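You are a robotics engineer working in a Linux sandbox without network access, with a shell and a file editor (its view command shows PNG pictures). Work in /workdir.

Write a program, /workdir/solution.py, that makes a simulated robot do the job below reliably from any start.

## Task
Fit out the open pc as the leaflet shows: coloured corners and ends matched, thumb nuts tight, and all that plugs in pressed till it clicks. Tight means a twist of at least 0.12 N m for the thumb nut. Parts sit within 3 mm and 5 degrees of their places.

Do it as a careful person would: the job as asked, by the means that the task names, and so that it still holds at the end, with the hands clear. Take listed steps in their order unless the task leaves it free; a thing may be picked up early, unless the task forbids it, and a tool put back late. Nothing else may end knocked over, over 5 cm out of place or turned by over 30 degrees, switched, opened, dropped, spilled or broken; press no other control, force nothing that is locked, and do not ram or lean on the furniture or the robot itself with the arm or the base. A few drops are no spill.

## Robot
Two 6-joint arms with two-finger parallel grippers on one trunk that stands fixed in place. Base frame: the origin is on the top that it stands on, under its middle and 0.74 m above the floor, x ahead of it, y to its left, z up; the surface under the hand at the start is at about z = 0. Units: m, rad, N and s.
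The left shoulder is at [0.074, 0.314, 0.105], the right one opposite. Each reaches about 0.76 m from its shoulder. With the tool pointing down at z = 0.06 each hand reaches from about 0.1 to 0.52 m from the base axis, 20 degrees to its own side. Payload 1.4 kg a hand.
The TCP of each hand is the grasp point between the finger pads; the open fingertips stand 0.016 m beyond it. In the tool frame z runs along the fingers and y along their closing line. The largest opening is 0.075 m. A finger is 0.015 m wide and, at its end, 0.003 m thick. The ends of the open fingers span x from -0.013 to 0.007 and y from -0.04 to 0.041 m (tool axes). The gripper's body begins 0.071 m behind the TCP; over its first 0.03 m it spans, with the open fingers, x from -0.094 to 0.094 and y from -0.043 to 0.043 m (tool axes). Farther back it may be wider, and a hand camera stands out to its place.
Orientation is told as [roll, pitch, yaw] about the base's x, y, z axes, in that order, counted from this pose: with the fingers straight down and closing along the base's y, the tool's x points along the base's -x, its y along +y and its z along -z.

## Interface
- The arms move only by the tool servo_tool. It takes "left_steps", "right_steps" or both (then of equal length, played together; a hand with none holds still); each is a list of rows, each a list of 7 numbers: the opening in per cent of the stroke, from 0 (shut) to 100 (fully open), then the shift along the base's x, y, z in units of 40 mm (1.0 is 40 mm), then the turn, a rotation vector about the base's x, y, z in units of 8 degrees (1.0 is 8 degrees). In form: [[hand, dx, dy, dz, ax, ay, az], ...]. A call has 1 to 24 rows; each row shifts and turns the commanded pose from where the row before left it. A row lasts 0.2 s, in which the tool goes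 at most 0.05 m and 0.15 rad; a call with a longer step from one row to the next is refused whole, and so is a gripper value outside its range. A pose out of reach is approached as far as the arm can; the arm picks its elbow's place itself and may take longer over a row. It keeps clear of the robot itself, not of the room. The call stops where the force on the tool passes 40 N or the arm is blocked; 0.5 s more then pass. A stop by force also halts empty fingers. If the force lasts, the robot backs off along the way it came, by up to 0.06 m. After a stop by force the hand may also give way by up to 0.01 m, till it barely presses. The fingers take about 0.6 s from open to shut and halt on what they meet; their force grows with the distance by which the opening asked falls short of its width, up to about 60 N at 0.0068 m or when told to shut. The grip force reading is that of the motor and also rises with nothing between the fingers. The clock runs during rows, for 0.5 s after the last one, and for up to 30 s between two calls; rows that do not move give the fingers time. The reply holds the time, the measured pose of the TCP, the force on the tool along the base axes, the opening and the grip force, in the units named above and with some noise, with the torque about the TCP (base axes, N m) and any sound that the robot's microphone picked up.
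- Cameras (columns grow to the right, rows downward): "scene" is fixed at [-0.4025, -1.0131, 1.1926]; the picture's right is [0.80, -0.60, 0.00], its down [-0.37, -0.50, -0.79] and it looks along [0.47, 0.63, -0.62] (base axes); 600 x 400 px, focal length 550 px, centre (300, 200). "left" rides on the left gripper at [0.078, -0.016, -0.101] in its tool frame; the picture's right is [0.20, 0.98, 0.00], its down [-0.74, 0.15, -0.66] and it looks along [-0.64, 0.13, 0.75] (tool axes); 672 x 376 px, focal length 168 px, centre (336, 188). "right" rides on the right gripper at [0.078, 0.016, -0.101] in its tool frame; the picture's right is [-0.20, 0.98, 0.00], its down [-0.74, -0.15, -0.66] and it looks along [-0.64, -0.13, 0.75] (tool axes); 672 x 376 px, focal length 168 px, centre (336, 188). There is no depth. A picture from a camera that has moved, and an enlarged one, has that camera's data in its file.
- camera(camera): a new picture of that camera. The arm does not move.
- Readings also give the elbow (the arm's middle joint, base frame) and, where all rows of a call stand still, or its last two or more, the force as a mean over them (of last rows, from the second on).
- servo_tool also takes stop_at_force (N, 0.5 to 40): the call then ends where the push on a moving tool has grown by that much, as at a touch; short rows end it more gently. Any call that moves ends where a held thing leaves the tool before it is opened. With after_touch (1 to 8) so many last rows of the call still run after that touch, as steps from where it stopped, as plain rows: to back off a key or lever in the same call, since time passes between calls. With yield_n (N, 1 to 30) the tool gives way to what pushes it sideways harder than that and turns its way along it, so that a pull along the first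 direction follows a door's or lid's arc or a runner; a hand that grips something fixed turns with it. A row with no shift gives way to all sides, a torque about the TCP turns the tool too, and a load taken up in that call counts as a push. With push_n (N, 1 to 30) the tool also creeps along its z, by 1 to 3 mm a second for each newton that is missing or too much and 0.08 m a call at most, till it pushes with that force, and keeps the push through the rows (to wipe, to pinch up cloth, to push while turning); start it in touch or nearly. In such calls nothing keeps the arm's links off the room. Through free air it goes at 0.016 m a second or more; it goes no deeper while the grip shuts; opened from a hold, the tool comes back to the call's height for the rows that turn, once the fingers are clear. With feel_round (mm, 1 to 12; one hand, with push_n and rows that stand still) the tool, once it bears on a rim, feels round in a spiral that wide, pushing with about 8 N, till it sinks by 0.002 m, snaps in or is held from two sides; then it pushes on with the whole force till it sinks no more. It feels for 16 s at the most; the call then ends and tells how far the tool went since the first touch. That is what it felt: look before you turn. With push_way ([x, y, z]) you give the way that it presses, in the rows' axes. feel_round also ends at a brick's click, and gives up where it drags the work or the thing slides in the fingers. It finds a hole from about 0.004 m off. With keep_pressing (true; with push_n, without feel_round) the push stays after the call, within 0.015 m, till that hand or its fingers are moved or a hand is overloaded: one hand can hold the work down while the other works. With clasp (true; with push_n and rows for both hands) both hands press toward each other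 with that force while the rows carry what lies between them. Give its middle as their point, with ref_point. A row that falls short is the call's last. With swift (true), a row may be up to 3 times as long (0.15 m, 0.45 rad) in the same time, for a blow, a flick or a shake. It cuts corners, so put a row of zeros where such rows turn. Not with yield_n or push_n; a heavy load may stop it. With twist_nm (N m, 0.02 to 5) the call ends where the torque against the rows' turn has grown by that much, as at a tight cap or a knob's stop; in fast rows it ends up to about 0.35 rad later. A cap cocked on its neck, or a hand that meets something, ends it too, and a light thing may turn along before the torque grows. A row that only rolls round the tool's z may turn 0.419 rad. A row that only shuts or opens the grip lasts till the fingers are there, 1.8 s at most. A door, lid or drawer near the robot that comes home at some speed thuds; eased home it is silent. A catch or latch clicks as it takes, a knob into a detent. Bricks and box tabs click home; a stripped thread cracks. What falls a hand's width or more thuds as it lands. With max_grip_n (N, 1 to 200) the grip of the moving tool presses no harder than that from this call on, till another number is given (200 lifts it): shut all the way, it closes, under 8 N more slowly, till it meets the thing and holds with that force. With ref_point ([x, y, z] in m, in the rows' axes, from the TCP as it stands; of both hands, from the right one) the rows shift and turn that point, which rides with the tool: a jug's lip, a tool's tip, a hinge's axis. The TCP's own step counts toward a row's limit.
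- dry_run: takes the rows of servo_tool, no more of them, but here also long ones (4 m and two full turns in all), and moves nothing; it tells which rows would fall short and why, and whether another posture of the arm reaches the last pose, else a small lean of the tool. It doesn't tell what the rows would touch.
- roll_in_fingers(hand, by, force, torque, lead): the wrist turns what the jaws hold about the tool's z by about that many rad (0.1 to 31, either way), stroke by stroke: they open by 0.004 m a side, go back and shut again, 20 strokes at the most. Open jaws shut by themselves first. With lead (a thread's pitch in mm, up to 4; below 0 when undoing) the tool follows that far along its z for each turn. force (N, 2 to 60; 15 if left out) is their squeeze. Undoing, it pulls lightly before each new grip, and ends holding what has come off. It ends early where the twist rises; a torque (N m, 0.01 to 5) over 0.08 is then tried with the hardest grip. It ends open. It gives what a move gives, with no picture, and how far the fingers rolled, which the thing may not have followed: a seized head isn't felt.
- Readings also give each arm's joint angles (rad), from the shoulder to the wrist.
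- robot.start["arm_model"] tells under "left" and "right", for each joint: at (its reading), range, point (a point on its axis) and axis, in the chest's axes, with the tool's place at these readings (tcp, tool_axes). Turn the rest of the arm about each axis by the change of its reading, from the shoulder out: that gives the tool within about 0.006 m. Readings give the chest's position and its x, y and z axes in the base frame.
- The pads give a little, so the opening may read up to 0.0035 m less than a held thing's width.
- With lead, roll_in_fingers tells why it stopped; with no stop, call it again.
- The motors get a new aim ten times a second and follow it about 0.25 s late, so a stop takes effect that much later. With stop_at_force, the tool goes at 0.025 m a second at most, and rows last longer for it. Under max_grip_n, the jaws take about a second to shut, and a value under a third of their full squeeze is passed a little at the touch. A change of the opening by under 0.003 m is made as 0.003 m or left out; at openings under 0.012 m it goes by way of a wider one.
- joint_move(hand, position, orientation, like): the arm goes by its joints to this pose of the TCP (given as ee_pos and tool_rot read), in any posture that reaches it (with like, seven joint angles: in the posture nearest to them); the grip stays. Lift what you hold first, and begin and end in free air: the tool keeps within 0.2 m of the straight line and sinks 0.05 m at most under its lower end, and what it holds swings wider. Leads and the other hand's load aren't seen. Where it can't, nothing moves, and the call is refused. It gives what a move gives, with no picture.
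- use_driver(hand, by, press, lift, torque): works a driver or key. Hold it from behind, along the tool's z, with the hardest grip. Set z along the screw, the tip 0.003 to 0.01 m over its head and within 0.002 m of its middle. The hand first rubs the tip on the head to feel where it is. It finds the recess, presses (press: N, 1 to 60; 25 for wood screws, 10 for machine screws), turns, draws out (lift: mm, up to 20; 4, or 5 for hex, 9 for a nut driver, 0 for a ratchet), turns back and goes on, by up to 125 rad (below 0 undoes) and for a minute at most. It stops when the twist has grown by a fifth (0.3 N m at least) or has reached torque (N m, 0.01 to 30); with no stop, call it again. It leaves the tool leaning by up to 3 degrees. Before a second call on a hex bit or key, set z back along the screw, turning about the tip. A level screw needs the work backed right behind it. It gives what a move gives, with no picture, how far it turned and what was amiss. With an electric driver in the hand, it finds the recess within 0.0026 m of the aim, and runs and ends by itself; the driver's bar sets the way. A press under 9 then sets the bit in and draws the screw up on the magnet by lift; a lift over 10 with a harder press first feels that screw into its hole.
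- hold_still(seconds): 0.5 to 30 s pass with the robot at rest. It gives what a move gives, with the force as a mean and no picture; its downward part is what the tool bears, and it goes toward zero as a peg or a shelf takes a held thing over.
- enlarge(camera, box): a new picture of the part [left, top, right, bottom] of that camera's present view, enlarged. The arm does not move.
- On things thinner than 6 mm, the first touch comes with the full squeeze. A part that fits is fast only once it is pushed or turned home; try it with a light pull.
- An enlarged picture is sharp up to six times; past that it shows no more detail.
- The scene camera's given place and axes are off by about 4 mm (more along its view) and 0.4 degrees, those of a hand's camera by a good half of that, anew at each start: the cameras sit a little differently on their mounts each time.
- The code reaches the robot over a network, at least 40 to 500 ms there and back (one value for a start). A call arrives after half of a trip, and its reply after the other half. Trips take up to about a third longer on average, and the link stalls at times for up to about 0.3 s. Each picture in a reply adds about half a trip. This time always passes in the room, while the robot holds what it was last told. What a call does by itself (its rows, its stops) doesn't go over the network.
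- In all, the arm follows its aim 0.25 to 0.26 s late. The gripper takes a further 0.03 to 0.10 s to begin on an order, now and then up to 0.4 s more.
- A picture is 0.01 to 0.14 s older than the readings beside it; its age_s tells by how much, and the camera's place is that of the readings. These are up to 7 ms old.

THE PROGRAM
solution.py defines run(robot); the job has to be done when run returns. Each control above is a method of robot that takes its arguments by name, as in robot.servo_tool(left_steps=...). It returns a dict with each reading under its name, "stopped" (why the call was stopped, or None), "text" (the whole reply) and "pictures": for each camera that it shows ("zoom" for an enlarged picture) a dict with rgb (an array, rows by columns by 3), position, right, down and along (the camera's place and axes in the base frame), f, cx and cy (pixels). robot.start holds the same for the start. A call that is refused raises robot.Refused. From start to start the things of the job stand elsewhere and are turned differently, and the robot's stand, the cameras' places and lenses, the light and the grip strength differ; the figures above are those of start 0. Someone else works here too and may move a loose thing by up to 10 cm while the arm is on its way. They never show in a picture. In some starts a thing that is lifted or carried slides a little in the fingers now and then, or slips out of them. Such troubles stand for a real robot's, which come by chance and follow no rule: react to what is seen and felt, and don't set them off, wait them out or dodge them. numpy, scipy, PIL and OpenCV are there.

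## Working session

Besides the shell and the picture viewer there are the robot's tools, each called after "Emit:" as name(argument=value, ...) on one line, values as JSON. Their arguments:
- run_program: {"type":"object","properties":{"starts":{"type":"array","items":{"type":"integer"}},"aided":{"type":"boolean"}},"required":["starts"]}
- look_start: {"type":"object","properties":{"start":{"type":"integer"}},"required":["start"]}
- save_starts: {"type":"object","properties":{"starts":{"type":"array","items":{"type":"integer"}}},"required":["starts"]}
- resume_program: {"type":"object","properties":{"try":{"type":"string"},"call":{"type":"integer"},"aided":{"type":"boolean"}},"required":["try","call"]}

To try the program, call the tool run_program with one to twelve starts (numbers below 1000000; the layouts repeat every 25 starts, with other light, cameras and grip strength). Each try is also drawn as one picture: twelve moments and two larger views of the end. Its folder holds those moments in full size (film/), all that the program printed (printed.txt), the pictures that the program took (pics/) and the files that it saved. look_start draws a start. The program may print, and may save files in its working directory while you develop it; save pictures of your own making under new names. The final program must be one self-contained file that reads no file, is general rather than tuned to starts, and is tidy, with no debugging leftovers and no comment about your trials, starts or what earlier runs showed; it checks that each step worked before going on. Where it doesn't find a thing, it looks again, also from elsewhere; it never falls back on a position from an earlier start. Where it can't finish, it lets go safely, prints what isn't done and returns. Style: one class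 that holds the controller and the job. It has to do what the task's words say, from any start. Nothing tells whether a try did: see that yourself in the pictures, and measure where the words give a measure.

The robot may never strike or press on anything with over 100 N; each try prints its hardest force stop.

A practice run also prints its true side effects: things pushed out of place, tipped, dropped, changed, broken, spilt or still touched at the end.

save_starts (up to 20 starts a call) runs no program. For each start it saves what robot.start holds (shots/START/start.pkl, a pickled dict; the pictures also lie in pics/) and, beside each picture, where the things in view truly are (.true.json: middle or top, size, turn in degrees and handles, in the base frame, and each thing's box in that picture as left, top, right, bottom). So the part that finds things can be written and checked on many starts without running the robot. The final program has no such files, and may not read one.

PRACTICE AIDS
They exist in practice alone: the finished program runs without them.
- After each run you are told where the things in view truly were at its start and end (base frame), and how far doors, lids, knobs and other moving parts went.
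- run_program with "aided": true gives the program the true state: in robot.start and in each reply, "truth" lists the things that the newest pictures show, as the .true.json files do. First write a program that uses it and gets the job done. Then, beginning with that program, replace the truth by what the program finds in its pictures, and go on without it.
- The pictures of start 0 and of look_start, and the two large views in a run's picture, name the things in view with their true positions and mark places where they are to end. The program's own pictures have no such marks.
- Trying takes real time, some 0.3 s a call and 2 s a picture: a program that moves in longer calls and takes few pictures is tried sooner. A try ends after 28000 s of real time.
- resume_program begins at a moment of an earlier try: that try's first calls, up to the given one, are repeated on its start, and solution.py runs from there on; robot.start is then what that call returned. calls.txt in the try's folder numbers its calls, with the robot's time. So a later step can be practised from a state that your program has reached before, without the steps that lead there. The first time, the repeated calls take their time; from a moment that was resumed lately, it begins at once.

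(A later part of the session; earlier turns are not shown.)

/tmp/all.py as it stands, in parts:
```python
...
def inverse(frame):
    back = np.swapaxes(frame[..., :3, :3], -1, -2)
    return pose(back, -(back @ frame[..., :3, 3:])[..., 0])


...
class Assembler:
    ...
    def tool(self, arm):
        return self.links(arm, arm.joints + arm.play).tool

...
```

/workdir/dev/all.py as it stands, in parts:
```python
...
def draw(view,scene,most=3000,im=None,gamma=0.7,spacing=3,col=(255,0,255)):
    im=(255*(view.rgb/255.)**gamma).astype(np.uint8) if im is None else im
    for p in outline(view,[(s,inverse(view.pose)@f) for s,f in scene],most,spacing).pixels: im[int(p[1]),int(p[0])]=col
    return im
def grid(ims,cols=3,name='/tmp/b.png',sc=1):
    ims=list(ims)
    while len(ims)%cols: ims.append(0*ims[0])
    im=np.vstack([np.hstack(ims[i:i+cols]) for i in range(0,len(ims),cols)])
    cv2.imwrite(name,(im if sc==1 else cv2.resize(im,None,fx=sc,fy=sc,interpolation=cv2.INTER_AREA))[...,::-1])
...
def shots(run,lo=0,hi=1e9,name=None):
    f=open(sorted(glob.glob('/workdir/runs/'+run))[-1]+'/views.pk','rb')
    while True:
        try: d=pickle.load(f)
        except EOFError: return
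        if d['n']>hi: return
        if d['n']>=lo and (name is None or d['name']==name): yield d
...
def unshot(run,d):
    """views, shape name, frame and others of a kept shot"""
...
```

```bash
cd /workdir; cat src/c_models.py; sed -n 1,99p src/d_vision.py
```

```text
SIGNS = list(itertools.product((1, -1), (1, -1)))
FIRM = 35.5    # N, a little under the force at which the arms stop by themselves
SOCKET = (50.1, 44.6)
STUDS = [(SOCKET[0] + 37.5 * i, SOCKET[1] + 37.5 * j) for i, j in SIGNS]


def span(middle, half):
    return middle - half, middle + half


def pc_shape():
    """The case and its board, in mm: x away from the robot, y to the left."""
    x, y = SOCKET
    solids = walls("black", (-110, 110), (-143, 143), (0, 33.8), 2.5)
    solids += box("metal", (-107.5, 107.5), (-140.5, 140.5), (0, 6))
    solids += box("green", (-103.3, 103.3), (-57.5, 137), (10.4, 12))
    solids += box("blue", (-27, -19.4), (22, 115.4), (12, 20))
    solids += box("white", (-79.2, -71.5), (78.3, 111.3), (12, 20))
    solids += box("ochre", span(x, 17.1), span(y, 17.1), (12, 19))
    solids += prism("yellow", [(33.3, 77.7), (17, 77.7), (17, 61.4)], (12, 12.2))
    for i, j in SIGNS:
        solids += box("black", (x + 19.3 * i, x + 22.3 * i), (y + 13.2 * j, y + 22.3 * j), (12, 21.8))
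        solids += box("black", (x + 13.2 * i, x + 22.3 * i), (y + 19.3 * j, y + 22.3 * j), (12, 21.8))
    for x, y in [(5.1 + 11 * k, 99.7) for k in range(9)] + [(-56.1, 73.7 + 12 * k) for k in range(4)]:
        solids += rod("metal", x, y, [(12, 3.05), (18.7, 3.05)], 12)
    for x, y in STUDS:
        solids += rod("ochre", x, y, [(12, 4.15), (26.8, 4.15)], 12)
        solids += rod("metal", x, y, [(26.8, 2.55), (38.5, 2.55), (40.3, 1.3)], 12)
    for y in (-20.8, -46.7):
        solids += box("black", (-48, 92.1), span(y, 4.3), (12, 20))
        solids += box("white", (92.1, 98.1), span(y, 4.3), (12, 23.6))
    for y in (-82.7, -118.7):
        solids += walls("black", (-104.1, 1.4), span(y, 8), (6, 28), 1.6)
        solids += box("yellow", (1.4, 4.2), span(y, 8), (6, 28))
        solids += box("black", (-102.5, -49), span(y, 6.4), (6, 11)) + box("black", (-4, -0.2), span(y, 6.4), (6, 11))
    solids += walls("metal", (11, 103.6), (-129.2, -72.1), (6, 20), 1.7)
    solids += walls("black", (18.6, 81.6), (111.7, 133.9), (12, 28), 1.7)
    solids += walls("black", (-96.7, -59.7), (-52.4, -15.4), (12, 18.2), 1.7)
    return body(solids)


def rack_shape():
    """The slotted foam holder."""
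    solids = box("pink", (-135, 135), (-80, 80), (0, 8))
    for x in (-118, -74, -28, 28):
        solids += box("pink", span(x, 14.5), (-74.5, 74.5), (8, 17))
    for x in (71, 117):
        solids += walls("pink", span(x, 11.5), (-57, 57), (8, 28), 4)
    return body(solids)


def mat_shape():
    """The pegged foam holder."""
    solids = box("pink", (-100, 100), (-50, 50), (0, 8)) + box("pink", (-68, -42), (-34, -8), (8, 20))
    solids += walls("pink", (16.4, 84.2), (-39.4, -12.6), (8, 20), 4)
    for x in (-78, -34, 10, 54):
        solids += rod("white", x, 30.4, [(8, 2), (18.5, 2)], 8)
    return body(solids)


def leaflet_shape():
    """A leaflet leaning back, from the middle of its foot."""
    return body([hull("paper", [(x + k, y, z) for x, z in ((0, 0), (157, 271)) for y in (-211, 211) for k in (0, 2)])])


# The parts, each turned as it sits in the PC, with its origin under the middle of what plugs in.

def processor_shape():
    return body(box("green", (-18.8, 18.8), (-18.8, 18.8), (0, 2)) + box("metal", (-17.4, 17.4), (-17.4, 17.4), (2, 4.7))
                + prism("yellow", [(-16.6, 16.6), (-3.4, 16.6), (-16.6, 3.4)], (4.7, 4.8)))


def large_sink_shape():
    solids = box("metal", (-17, 17), (-17, 17), (0, 2.7)) + box("metal", (-45, 45), (-45, 45), (2.7, 5.7))
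    for k in range(14):
        solids += box("metal", (-28, 28), span(-27 + 54 * k / 13, 1), (5.7, 27.6))
    for i, j in SIGNS:
        solids += rod("any", 37.5 * i, 37.5 * j, [(5.7, 3.6), (5.8, 3.6)])
        solids += rod("black", 22.5 * i, 22.5 * j, [(27.6, 2), (32, 2), (34.8, 0.7)], 12)
    return body(solids)


def nut_shape():
    return body(rod("yellow", 0, 0, [(0, 5.4), (26.1, 5.4)], 24) + rod("yellow", 0, 0, [(26.1, 8.3), (38, 8.3)], 24))


def cooler_fan_shape():
    solids = box("black", (-28, 28), (-28, 28), (0, 15))
    solids += rod("any", 0, 0, [(-0.05, 26), (15.05, 26)], 32) + rod("red", 0, 0, [(-0.1, 11), (15.1, 11)], 24)
    for i, j in SIGNS:
        solids += rod("any", 22.5 * i, 22.5 * j, [(-0.05, 2.5), (15.05, 2.5)], 12)
    return body(solids)


def case_fan_shape():
    return body(box("black", (-28, 28), (-7.5, 7.5), (0, 56)) + rod("any", 0, 28, [(-7.55, 26), (7.55, 26)], 32, Y)
                + rod("white", 0, 28, [(-7.6, 11), (7.6, 11)], 24, Y))


def small_sink_shape():
    solids = box("blue", (-15, 15), (-15, 15), (0, 3))
    for k in range(7):
        solids += box("blue", (-15, 15), span(-13.8 + 4.6 * k, 1.2), (3, 20))
    return body(solids)


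def memory_shape():
    return body(box("red", (-66, 44.2), (-3.3, 3.3), (6.1, 35.5)) + box("white", (44.2, 66), (-3.5, 3.5), (6.1, 35.5))
                + box("yellow", (-65.7, 65.7), (-0.8, 0.8), (0, 6.1)))


def graphics_shape():
    solids = box("black", (-0.8, 0.8), (-66, 66.5), (6.7, 61)) + box("yellow", (-0.8, 0.8), (-42.7, 42.7), (0, 6.7))
    solids += box("purple", (-13.4, -0.8), (-61.3, 48.1), (7.5, 60.2)) + box("metal", (-14.8, 3.3), (66.5, 67.7), (6.7, 64.7))
    solids += rod("black", -11.4, 33.5, [(-13.5, 22.1), (-13.4, 22.1)], 24, X)
    return body(solids + rod("metal", -11.4, 33.5, [(-13.6, 8.2), (-13.5, 8.2)], 16, X))


def network_shape():
    solids = box("green", (-0.8, 0.8), (-34.9, 40.3), (6.7, 52.8)) + box("yellow", (-0.8, 0.8), (-12.3, 12.3), (0, 6.7))
    solids += box("green", (-9.2, -0.8), (-26.8, 13.7), (8.7, 52.1)) + box("metal", (-14.8, 3.3), (40.3, 41.5), (6.7, 56.7))
    return body(solids + box("metal", (-12.4, -0.8), (18.3, 40.3), (7, 26.4)))


def drive_shape():
    solids = box("metal", (-49.9, 49.9), (-4.7, 4.7), (4.8, 70.6)) + box("black", (3, 43), (-2.8, 2.8), (0, 4.8))
    return body(solids + box("black", (-49.9, 26.1), (-4.7, 4.7), (70.6, 74.1))
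                + box("yellow", (26.1, 49.9), (-4.7, 4.7), (70.6, 74.1)))


def supply_shape():
    solids = box("slate", (-42.5, 42.5), (-25, 25), (0, 55)) + box("white", (-34, 34), (-25.1, 25.1), (18, 40))
    for k in range(-5, 6):
        solids += box("black", span(6.7 * k, 1.5), (-17, 17), (55, 55.1))
    return body(solids)


def site(x, y, z, axis, width, depth, cost=0):
    """A place to grip: its middle, the axis along which the jaws close, its width, and how far the tips go past it.

    A cost marks one that is only for want of a better."""
    return Record(point=np.array([x, y, z]) * MM, axis=axis, width=width * MM, depth=depth * MM, cost=cost)


def kind(name, shape, marks, seats=(), sites=(), entry=0, symmetry=1, doubles=(), heights=(0, 8), rests=(0,),
         stands=False, base=None, force=6, clicks=False, proud=0):
    """A kind of thing.

    marks are the paints by which it is spotted, doubles the quarter turns after which it looks much
    the same, heights those of what it may rest on and rests its leans about y there. It enters its
    seats in the PC, or on another part as its base, over entry mm, in any of symmetry turns, and is
    pressed with up to force N; a nut then stands proud mm over its seat. One that stands can be set down."""
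    turns = pose(spin(Z, np.arange(symmetry) * 2 * math.pi / symmetry))
    return Record(name=name, shape=shape, marks=marks, seats=np.array(seats) * MM, entry=entry * MM, turns=turns,
                  skin=skin(shape.solids, 5 * MM), grips=grips_of(shape, sites, turns), doubles=doubles, heights=heights,
                  rests=spin(Y, np.array(rests) * DEG), leans=int(any(rests)), stands=stands, base=base,
                  force=force, clicks=clicks, proud=proud * MM, slant=(12 if proud else 4) * DEG, round=symmetry > 4)


def tumbled(kind):
    """The same kind of thing after a fall: it may lie on any side, and in the PC as well."""
    sides = np.r_[kind.rests, spin(Y, np.array([0, 90, -90, 180]) * DEG), spin(X, np.array([90, -90]) * DEG)]
    return kind if kind.leans > 1 else Record(**{**vars(kind), "rests": sides, "leans": 2, "heights": (0, 0, 8, 12, 20, 30)})


@functools.lru_cache(1)
def part_kinds():
    """The parts in the leaflet's order."""
    return [
        kind("processor", processor_shape(), ["yellow"], [(*SOCKET, 19)],
             [site(0, 0, 0.8, axis, 37.6, depth) for axis in (X, Y) for depth in (2.5, 4.5)]
             + [site(x, y, 2.4, Z, 4.7, 4, 2) for x, y in ((11, 0), (-11, 0), (0, 11), (0, -11))],
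             entry=3, doubles=(1, 2, 3), heights=(20,), stands=True),
        kind("large heat sink", large_sink_shape(), ["metal"], [(*SOCKET, 24)],
             [site(0, 0, 18, axis, 56, 7) for axis in (X, Y)] + [site(0, 0, 1.3, axis, 34, 0.5, 6) for axis in (X, Y)]
             + [site(x, y, 4.2, Z, 3, 5, 4) for x, y in ((38, 0), (0, 38))]
             + [site(0, 16, 20, X, 56, 7, 1), site(16, 0, 20, Y, 56, 7, 1)],
             entry=14, symmetry=2, doubles=(1,), heights=(0,), stands=True),
        kind("thumb nut", nut_shape(), ["yellow"], [(*stud, 29.8) for stud in STUDS],
             [site(0, 0, 32, Y, 16.6, 4.5), site(0, 0, 8, Y, 10.8, 3.5), site(0, 0, 14, Y, 10.8, 3.5)],
             entry=10.5, symmetry=8, doubles=(2,), heights=(0, 0, 8), rests=(83.6,), force=2, proud=4.2),
        kind("red cooler fan", cooler_fan_shape(), ["red"], [(*SOCKET, 51.6)],
             [site(0, 0, 8, Y, 56, 4), site(-19, 0, 8, Y, 56, 4, 1), site(19, 0, 8, Y, 56, 4, 1), site(21, 21, 7.5, Z, 15, 6, 2)],
             entry=7, symmetry=4, stands=True, base="large heat sink", force=FIRM, clicks=True),
        kind("small heat sink", small_sink_shape(), ["blue"], [(-78.2, -33.9, 13)],
             [site(0, 0, 13, axis, 30, 5) for axis in (X, Y)] + [site(x, 0, 15, Y, 30, 4, 1) for x in (-9, 9)]
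             + [site(0, y, 15, X, 30, 4, 1) for y in (-9, 9)] + [site(0, 0, 10, Z, 20, 4, 2)],
             entry=5.2, symmetry=2, doubles=(1,), stands=True, force=FIRM, clicks=True),
        kind("case fan", case_fan_shape(), ["black"], [(50.1, 122.8, 12)],
             [site(0, 0, 44, X, 56, 8)] + [site(x, 0, 47, Y, 15, 9) for x in (0, 20)] + [site(20, 0, 14, Y, 15, 6)]
             + [site(0, 0, z, X, 56, 4, 0.5) for z in (10, 28, 46)] + [site(x, 0, 28, Z, 56, 4, 0.5) for x in (0, 18)],
             entry=16, symmetry=2, heights=(8,), force=12),
        kind("memory module", memory_shape(), ["red"], [(22.05, y, 13.5) for y in (-20.5, -46.4)],
             [site(x, 0, 26, Y, 6.6, 8) for x in (0, -20, 20, -48, 48)]
             + [site(x, 0, 17.75, Z, 35.5, 3, 1) for x in (0, -30, 30, -55, 55)],
             entry=6.5, doubles=(2,), heights=(11,), force=FIRM, clicks=True),
        kind("network card", network_shape(), ["green"], [(-75.35, 94.8, 13.5)],
             [site(-4.15, y, 39, X, 9.9, 8) for y in (0, -16)] + [site(-4.15, -12, 20, X, 9.9, 6, 1)]
             + [site(-2, 0, 26.25, Z, 52.5, 5), site(-2, 26, 29.55, Z, 45.9, 5), site(-2, -23, 29.55, Z, 45.9, 5)]
             + [site(-9, 40.9, 42, Y, 1.2, 4, 6)],
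             entry=6.5, doubles=(1, 2, 3), heights=(0, 10), rests=(0, -90, -90), force=FIRM, clicks=True),
        kind("graphics card", graphics_shape(), ["black", "purple", "yellow"], [(-23.2, 68.7, 13.5)],
             [site(-6.25, y, 46, X, 14.1, 9) for y in (0, -22, 22, -48)] + [site(-6.25, y, 20, X, 14.1, 7, 1) for y in (-40, 30)]
             + [site(-3, y, 30.25, Z, 60.5, 6) for y in (0, -32, 32)]
             + [site(-3, y, 33.55, Z, 53.9, 5) for y in (-54, 54)] + [site(-8, 67.1, z, Y, 1.2, 4, 6) for z in (20, 36, 52)],
             entry=6.5, doubles=(2,), heights=(0, 10), rests=(0, -90, -90), force=FIRM, clicks=True),
        kind("disk drive", drive_shape(), ["yellow"], [(-51.35, y, 6.2) for y in (-82.7, -118.7)],
             [site(x, 0, 58, Y, 9.4, 10) for x in (0, -16, 16, -32, 32)] + [site(x, 0, 24, Y, 9.4, 10) for x in (-30, 0, 30)]
             + [site(x, 0, 66, Y, 9.4, 6, 1) for x in (-42, 42)] + [site(x, 0, 39.45, Z, 69.3, 3.5, 3) for x in (-12, -36)],
             entry=22, doubles=(2,), heights=(8,), force=FIRM, clicks=True),
        kind("power supply", supply_shape(), ["slate", "black"], [(57.3, -100.65, 6)],
             [site(x, 0, 42, Y, 50, 9) for x in (0, -16, 16)] + [site(x, 0, 46, Y, 50, 8, 1) for x in (-32, 32)]
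             + [site(x, 0, 12, Y, 50, 8, 1) for x in (0, -25, 25)] + [site(x, 12, 27.5, Z, 55, 8, 1) for x in (0, -25, 25)],
             entry=14, symmetry=2, heights=(0,), stands=True, force=12),
    ]


def holder_kinds():
    return [kind(name, shape, ["pink"], doubles=(2,), heights=(0,))
            for name, shape in (("slotted holder", rack_shape()), ("pegged holder", mat_shape()))]


def homes_of(holder, part):
    """The poses, in a holder's axes, of the places that it has for such a part."""
    places = {("slotted holder", "memory module"): [(-117.5, 0, 11, -90), (-73.5, 0, 11, -90)],
              ("slotted holder", "disk drive"): [(117, 0, 8, -90), (70.5, 0, 8, -90)],
              ("slotted holder", "network card"): [(-28, 0, 10, 0)],
              ("slotted holder", "graphics card"): [(28, 0, 10, 0)],
              ("pegged holder", "processor"): [(-55.5, -22, 20, 90)],
              ("pegged holder", "case fan"): [(49.5, -26, 8, 0)]}.get((holder.kind.name, part.kind.name), [])
    return [pose(spin(Z, place[3] * DEG), np.array(place[:3]) * MM) for place in places]

# ---------------------------------------------------------------- seeing shapes

def project(view, points):
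    """Pixels (from the picture's corner) of points given in the camera's axes."""
    depth = np.maximum(points[..., 2:], 1e-3)
    return points[..., :2] / depth * view.f + view.centre


def rays(view, pixels):
    flat = (np.asarray(pixels, float) - view.centre) / view.f
    return np.concatenate([flat, np.ones(flat.shape[:-1] + (1,))], -1)


def sample(image, pixels):
    """The image's values at rows of pixels."""
    at = (pixels - 0.5).astype(np.float32)
    values = cv2.remap(image, at[..., 0], at[..., 1], cv2.INTER_LINEAR, borderMode=cv2.BORDER_REPLICATE)
    return values.astype(np.float32)


def tones(rgb, white):
    """Log brightness and log colour ratios, all zero for the table's own grey."""
    scaled = np.log(rgb / white.astype(np.float32) + 0.08) - np.float32(math.log(1.08))
    red, green, blue = scaled[..., 0], scaled[..., 1], scaled[..., 2]
    return np.stack([(red + green + blue) / 3, red - green, blue - green], -1)


def likeness(tone, paint):
    """How well tones match a paint, from 0 to 1."""
    spec = PAINT_TABLE[paint]
    off = ((tone[..., 0] - spec[..., 0]) / spec[..., 3]) ** 2
    off += ((tone[..., 1] - spec[..., 1]) ** 2 + (tone[..., 2] - spec[..., 2]) ** 2) / spec[..., 4] ** 2
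    return 1 / (1 + (off / 3) ** 2)


def cast(view, scene, pixels):
    """What the pixels see of a scene, a list of (shape, its pose in the camera's axes)."""
    direction = rays(view, pixels)
    count = len(direction)
    hit = Record(depth=np.full(count, np.inf), thing=np.full(count, -1), solid=np.full(count, -1),
                 paint=np.zeros(count, int), normal=np.zeros((count, 3)))
    for index, (shape, frame) in enumerate(scene):
        eye = inverse(frame)[:3, 3]
        local = direction @ frame[:3, :3]
        corners = apply(frame, shape.corners)
        flat = project(view, corners)
        low, high = flat.min(1), flat.max(1)
        inside = ((pixels[:, 0] >= low[:, :1]) & (pixels[:, 0] <= high[:, :1])
                  & (pixels[:, 1] >= low[:, 1:]) & (pixels[:, 1] <= high[:, 1:]))
        for k in np.nonzero(inside.any(1) & (corners[..., 2].max(1) > 0))[0]:
            chosen, solid = np.nonzero(inside[k])[0], shape.solids[k]
            slope = local[chosen] @ solid.planes[:, :3].T
            slope[np.abs(slope) < 1e-12] = 1e-12
            reach = -(solid.planes[:, :3] @ eye + solid.planes[:, 3]) / slope
            entry = np.where(slope < 0, reach, -np.inf)
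            near, far = entry.max(1), np.where(slope > 0, reach, np.inf).min(1)
            won = (near <= far) & (near > 0) & (near < hit.depth[chosen])
            chosen = chosen[won]
            hit.depth[chosen], hit.thing[chosen], hit.solid[chosen] = near[won], index, k
            hit.paint[chosen] = solid.paint
            hit.normal[chosen] = solid.planes[entry[won].argmax(1), :3] @ frame[:3, :3].T
    return hit


def outline(view, scene, most=500, spacing=7.0):
    """Points on the edges of the scene's first shape that show in the view, with the paints beside them."""
    shape, frame = scene[0]
    ends = apply(frame, shape.ends)
    normals = shape.normals @ frame[:3, :3].T
    facing = np.einsum("eij,ej->ei", normals, unit(ends.mean(1))) < 0
    smooth = np.einsum("ej,ej->e", normals[:, 0], normals[:, 1]) > 0.8
    wanted = np.where(smooth, facing[:, 0] != facing[:, 1], facing.any(1))
    index = np.nonzero(wanted & (ends[..., 2].max(1) > 0.02))[0]
    flat = project(view, np.concatenate([ends[index, :, :2], np.maximum(ends[index, :, 2:], 0.02)], -1))
    counts = np.minimum(np.linalg.norm(flat[:, 1] - flat[:, 0], axis=1) / spacing, 400)
    counts = (counts + (index * 0.618) % 1).astype(int)
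    edge = np.repeat(index, counts)
    part = (np.arange(len(edge)) - np.repeat(np.cumsum(counts) - counts, counts) + 0.5) / np.repeat(counts, counts)
    points = ends[edge, 0] + part[:, None] * (ends[edge, 1] - ends[edge, 0])
    pixels = project(view, points)
    keep = np.nonzero((points[:, 2] > 0.02) & (pixels > 5).all(1) & (pixels < view.size - 5).all(1))[0]
    keep = keep[::max(1, len(keep) // (3 * most))]
    edge, points, pixels = edge[keep], points[keep], pixels[keep]
    along = unit(project(view, points + 1e-4 * unit(ends[edge, 1] - ends[edge, 0])) - pixels)
    across = along[:, ::-1] * [1, -1]
    hit = cast(view, scene, np.concatenate([pixels + k * across for k in (-2.5, -0.3, 0.3, 2.5)]))
    depth, thing, solid, paint = (a.reshape(4, -1) for a in (hit.depth, hit.thing, hit.solid, hit.paint))
    normal = hit.normal.reshape(4, -1, 3)
    flush = np.abs(depth[1:3] - points[:, 2]) < 1.5 * MM
    seen = ((thing[1:3] == 0) & (solid[1:3] == shape.owner[edge]) & flush).any(0)
    seen &= (depth[1:3] > points[:, 2] - 1.5 * MM).all(0)
    plain = (paint[0] == paint[1]) & (paint[2] == paint[3])
    crease = (normal[1] * normal[2]).sum(1) < 0.7
    keep = np.nonzero(seen & plain & ((paint[1] != paint[2]) | crease))[0]
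    if len(keep) > most:
        keep = keep[np.linspace(0, len(keep) - 1, most).astype(int)]
    return Record(local=apply(inverse(frame), points[keep]), pixels=pixels[keep], across=across[keep],
                  along=along[keep], paints=paint[1:3, keep].T, edge=edge[keep])
```

```bash
cd /workdir; cat > /tmp/s.py <<'E'
exec(open('/workdir/dev/all.py').read())
ims=[]
for run,n0,n1 in (('042_start20',406,440),('042_start30',550,580),('042_start27',232,258)):
    D=list(shots(run,n0,n1,'load'))
    V0,o=unshot(run,D[0]); nut=[k for k in CUR[0].kinds if k.name=='thumb nut'][0].shape
    V1,o=unshot(run,D[-1]); inhand=inverse(V1[0].tool)@D[-1]['frame']
    v=V0[0]
    ims+=[(255*(v.rgb/255.)**.7).astype(np.uint8)[::-1,::-1],draw(v,[(nut,v.tool@inhand)]+v.own,spacing=2)[::-1,::-1],draw(v,[(nut,D[0]['frame'])]+v.own,spacing=2)[::-1,::-1]]
grid([np.ascontiguousarray(i[:,130:540]) for i in ims],3,sc=1.2)
E
python3 /tmp/s.py
```

```text
(no output)
```

View /tmp/b.png

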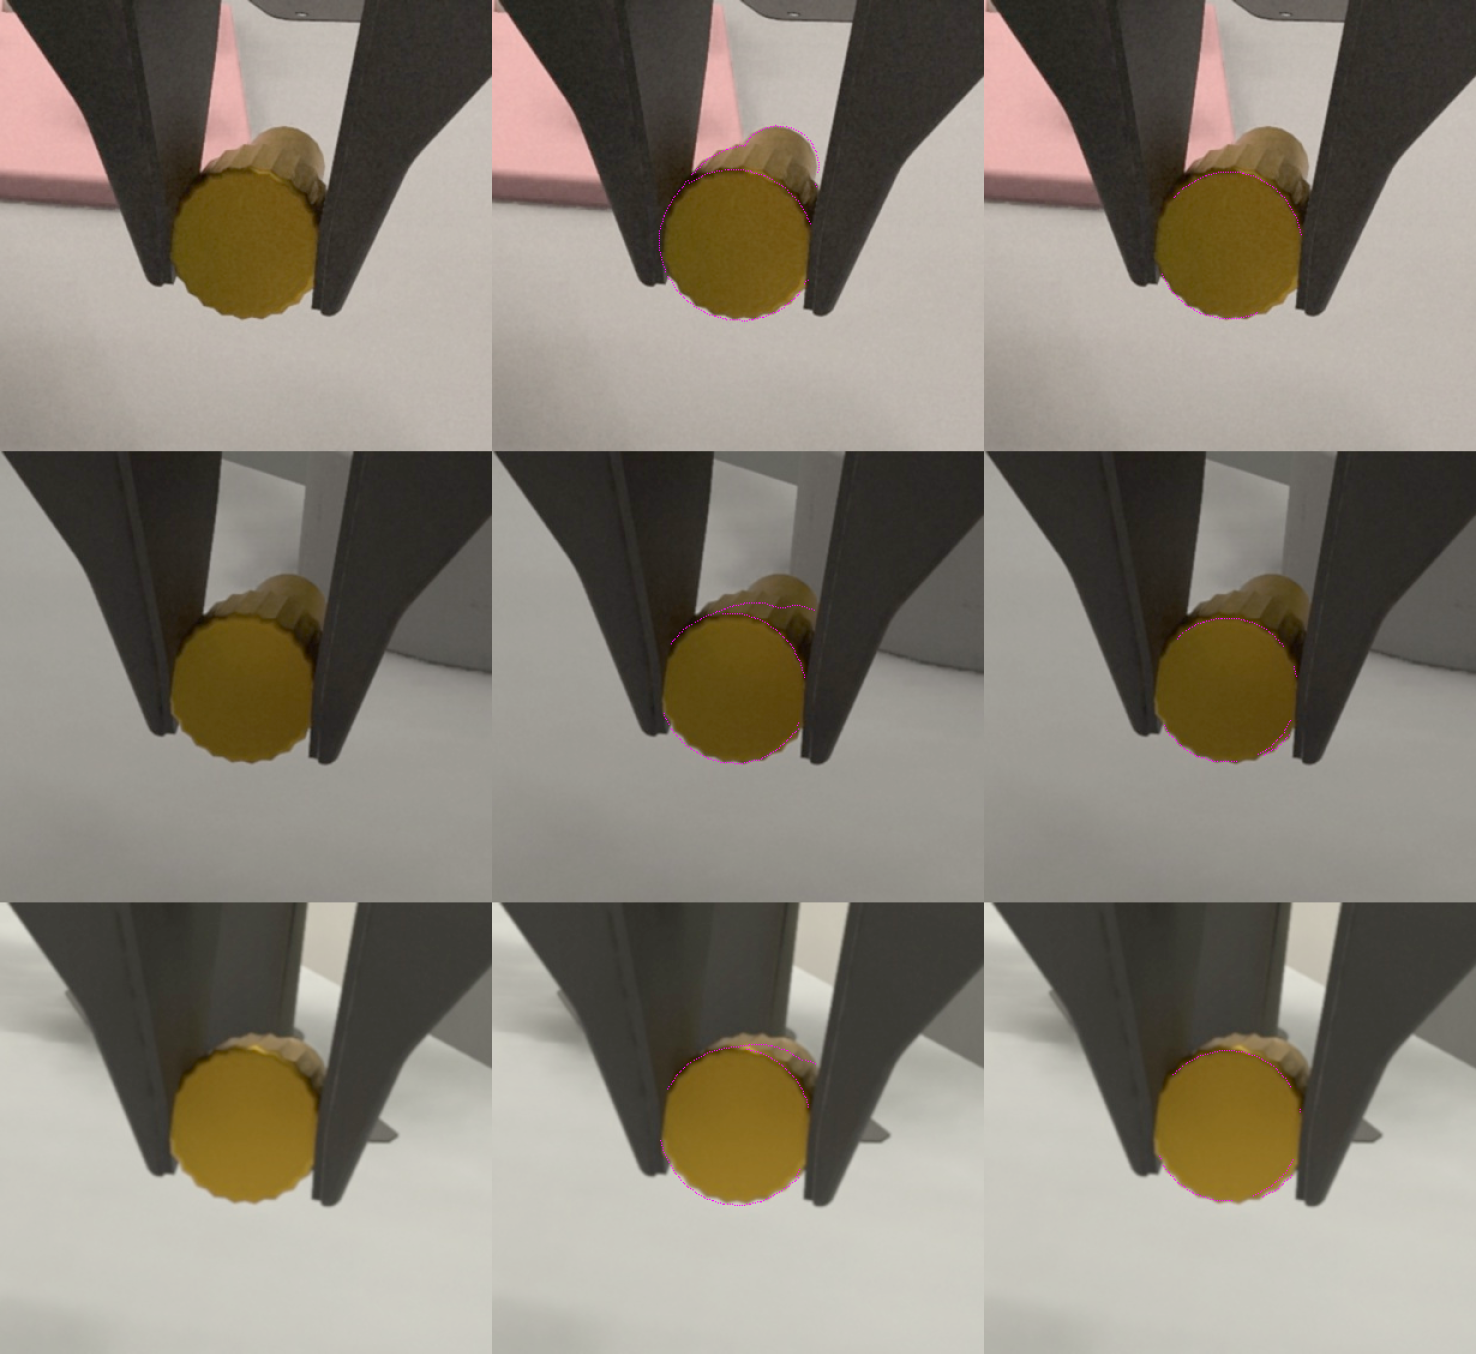

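```bash
cd /workdir; wc -l src/*.py; ls; ls runs | tail -20
```

```text
   103 src/a_head.py
    90 src/b_solids.py
   232 src/c_models.py
   237 src/d_vision.py
   348 src/d_vision2.py
   235 src/e_arm.py
    55 src/f_map.py
    45 src/f_plan.py
   279 src/g_robot.py
   145 src/h_calib.py
   135 src/i_find.py
   230 src/j_plan.py
    96 src/k_work.py
   159 src/l_look.py
   299 src/m_hand.py
   107 src/n_job.py
  2795 total
__pycache__
dev
exp
mk.sh
pics
runs
shots
solution.py
src
src_c6
src_c7
src_c8
src_c9
start0
survey.py
survey2.py
042_start30
042_start32
042_start35
042_start36
042_start43
042_start44
x_start10
x_start11
x_start12
x_start13
x_start14
x_start15
x_start16
x_start17
x_start18
x_start19
x_start2
x_start3
x_start7
x_start9
```

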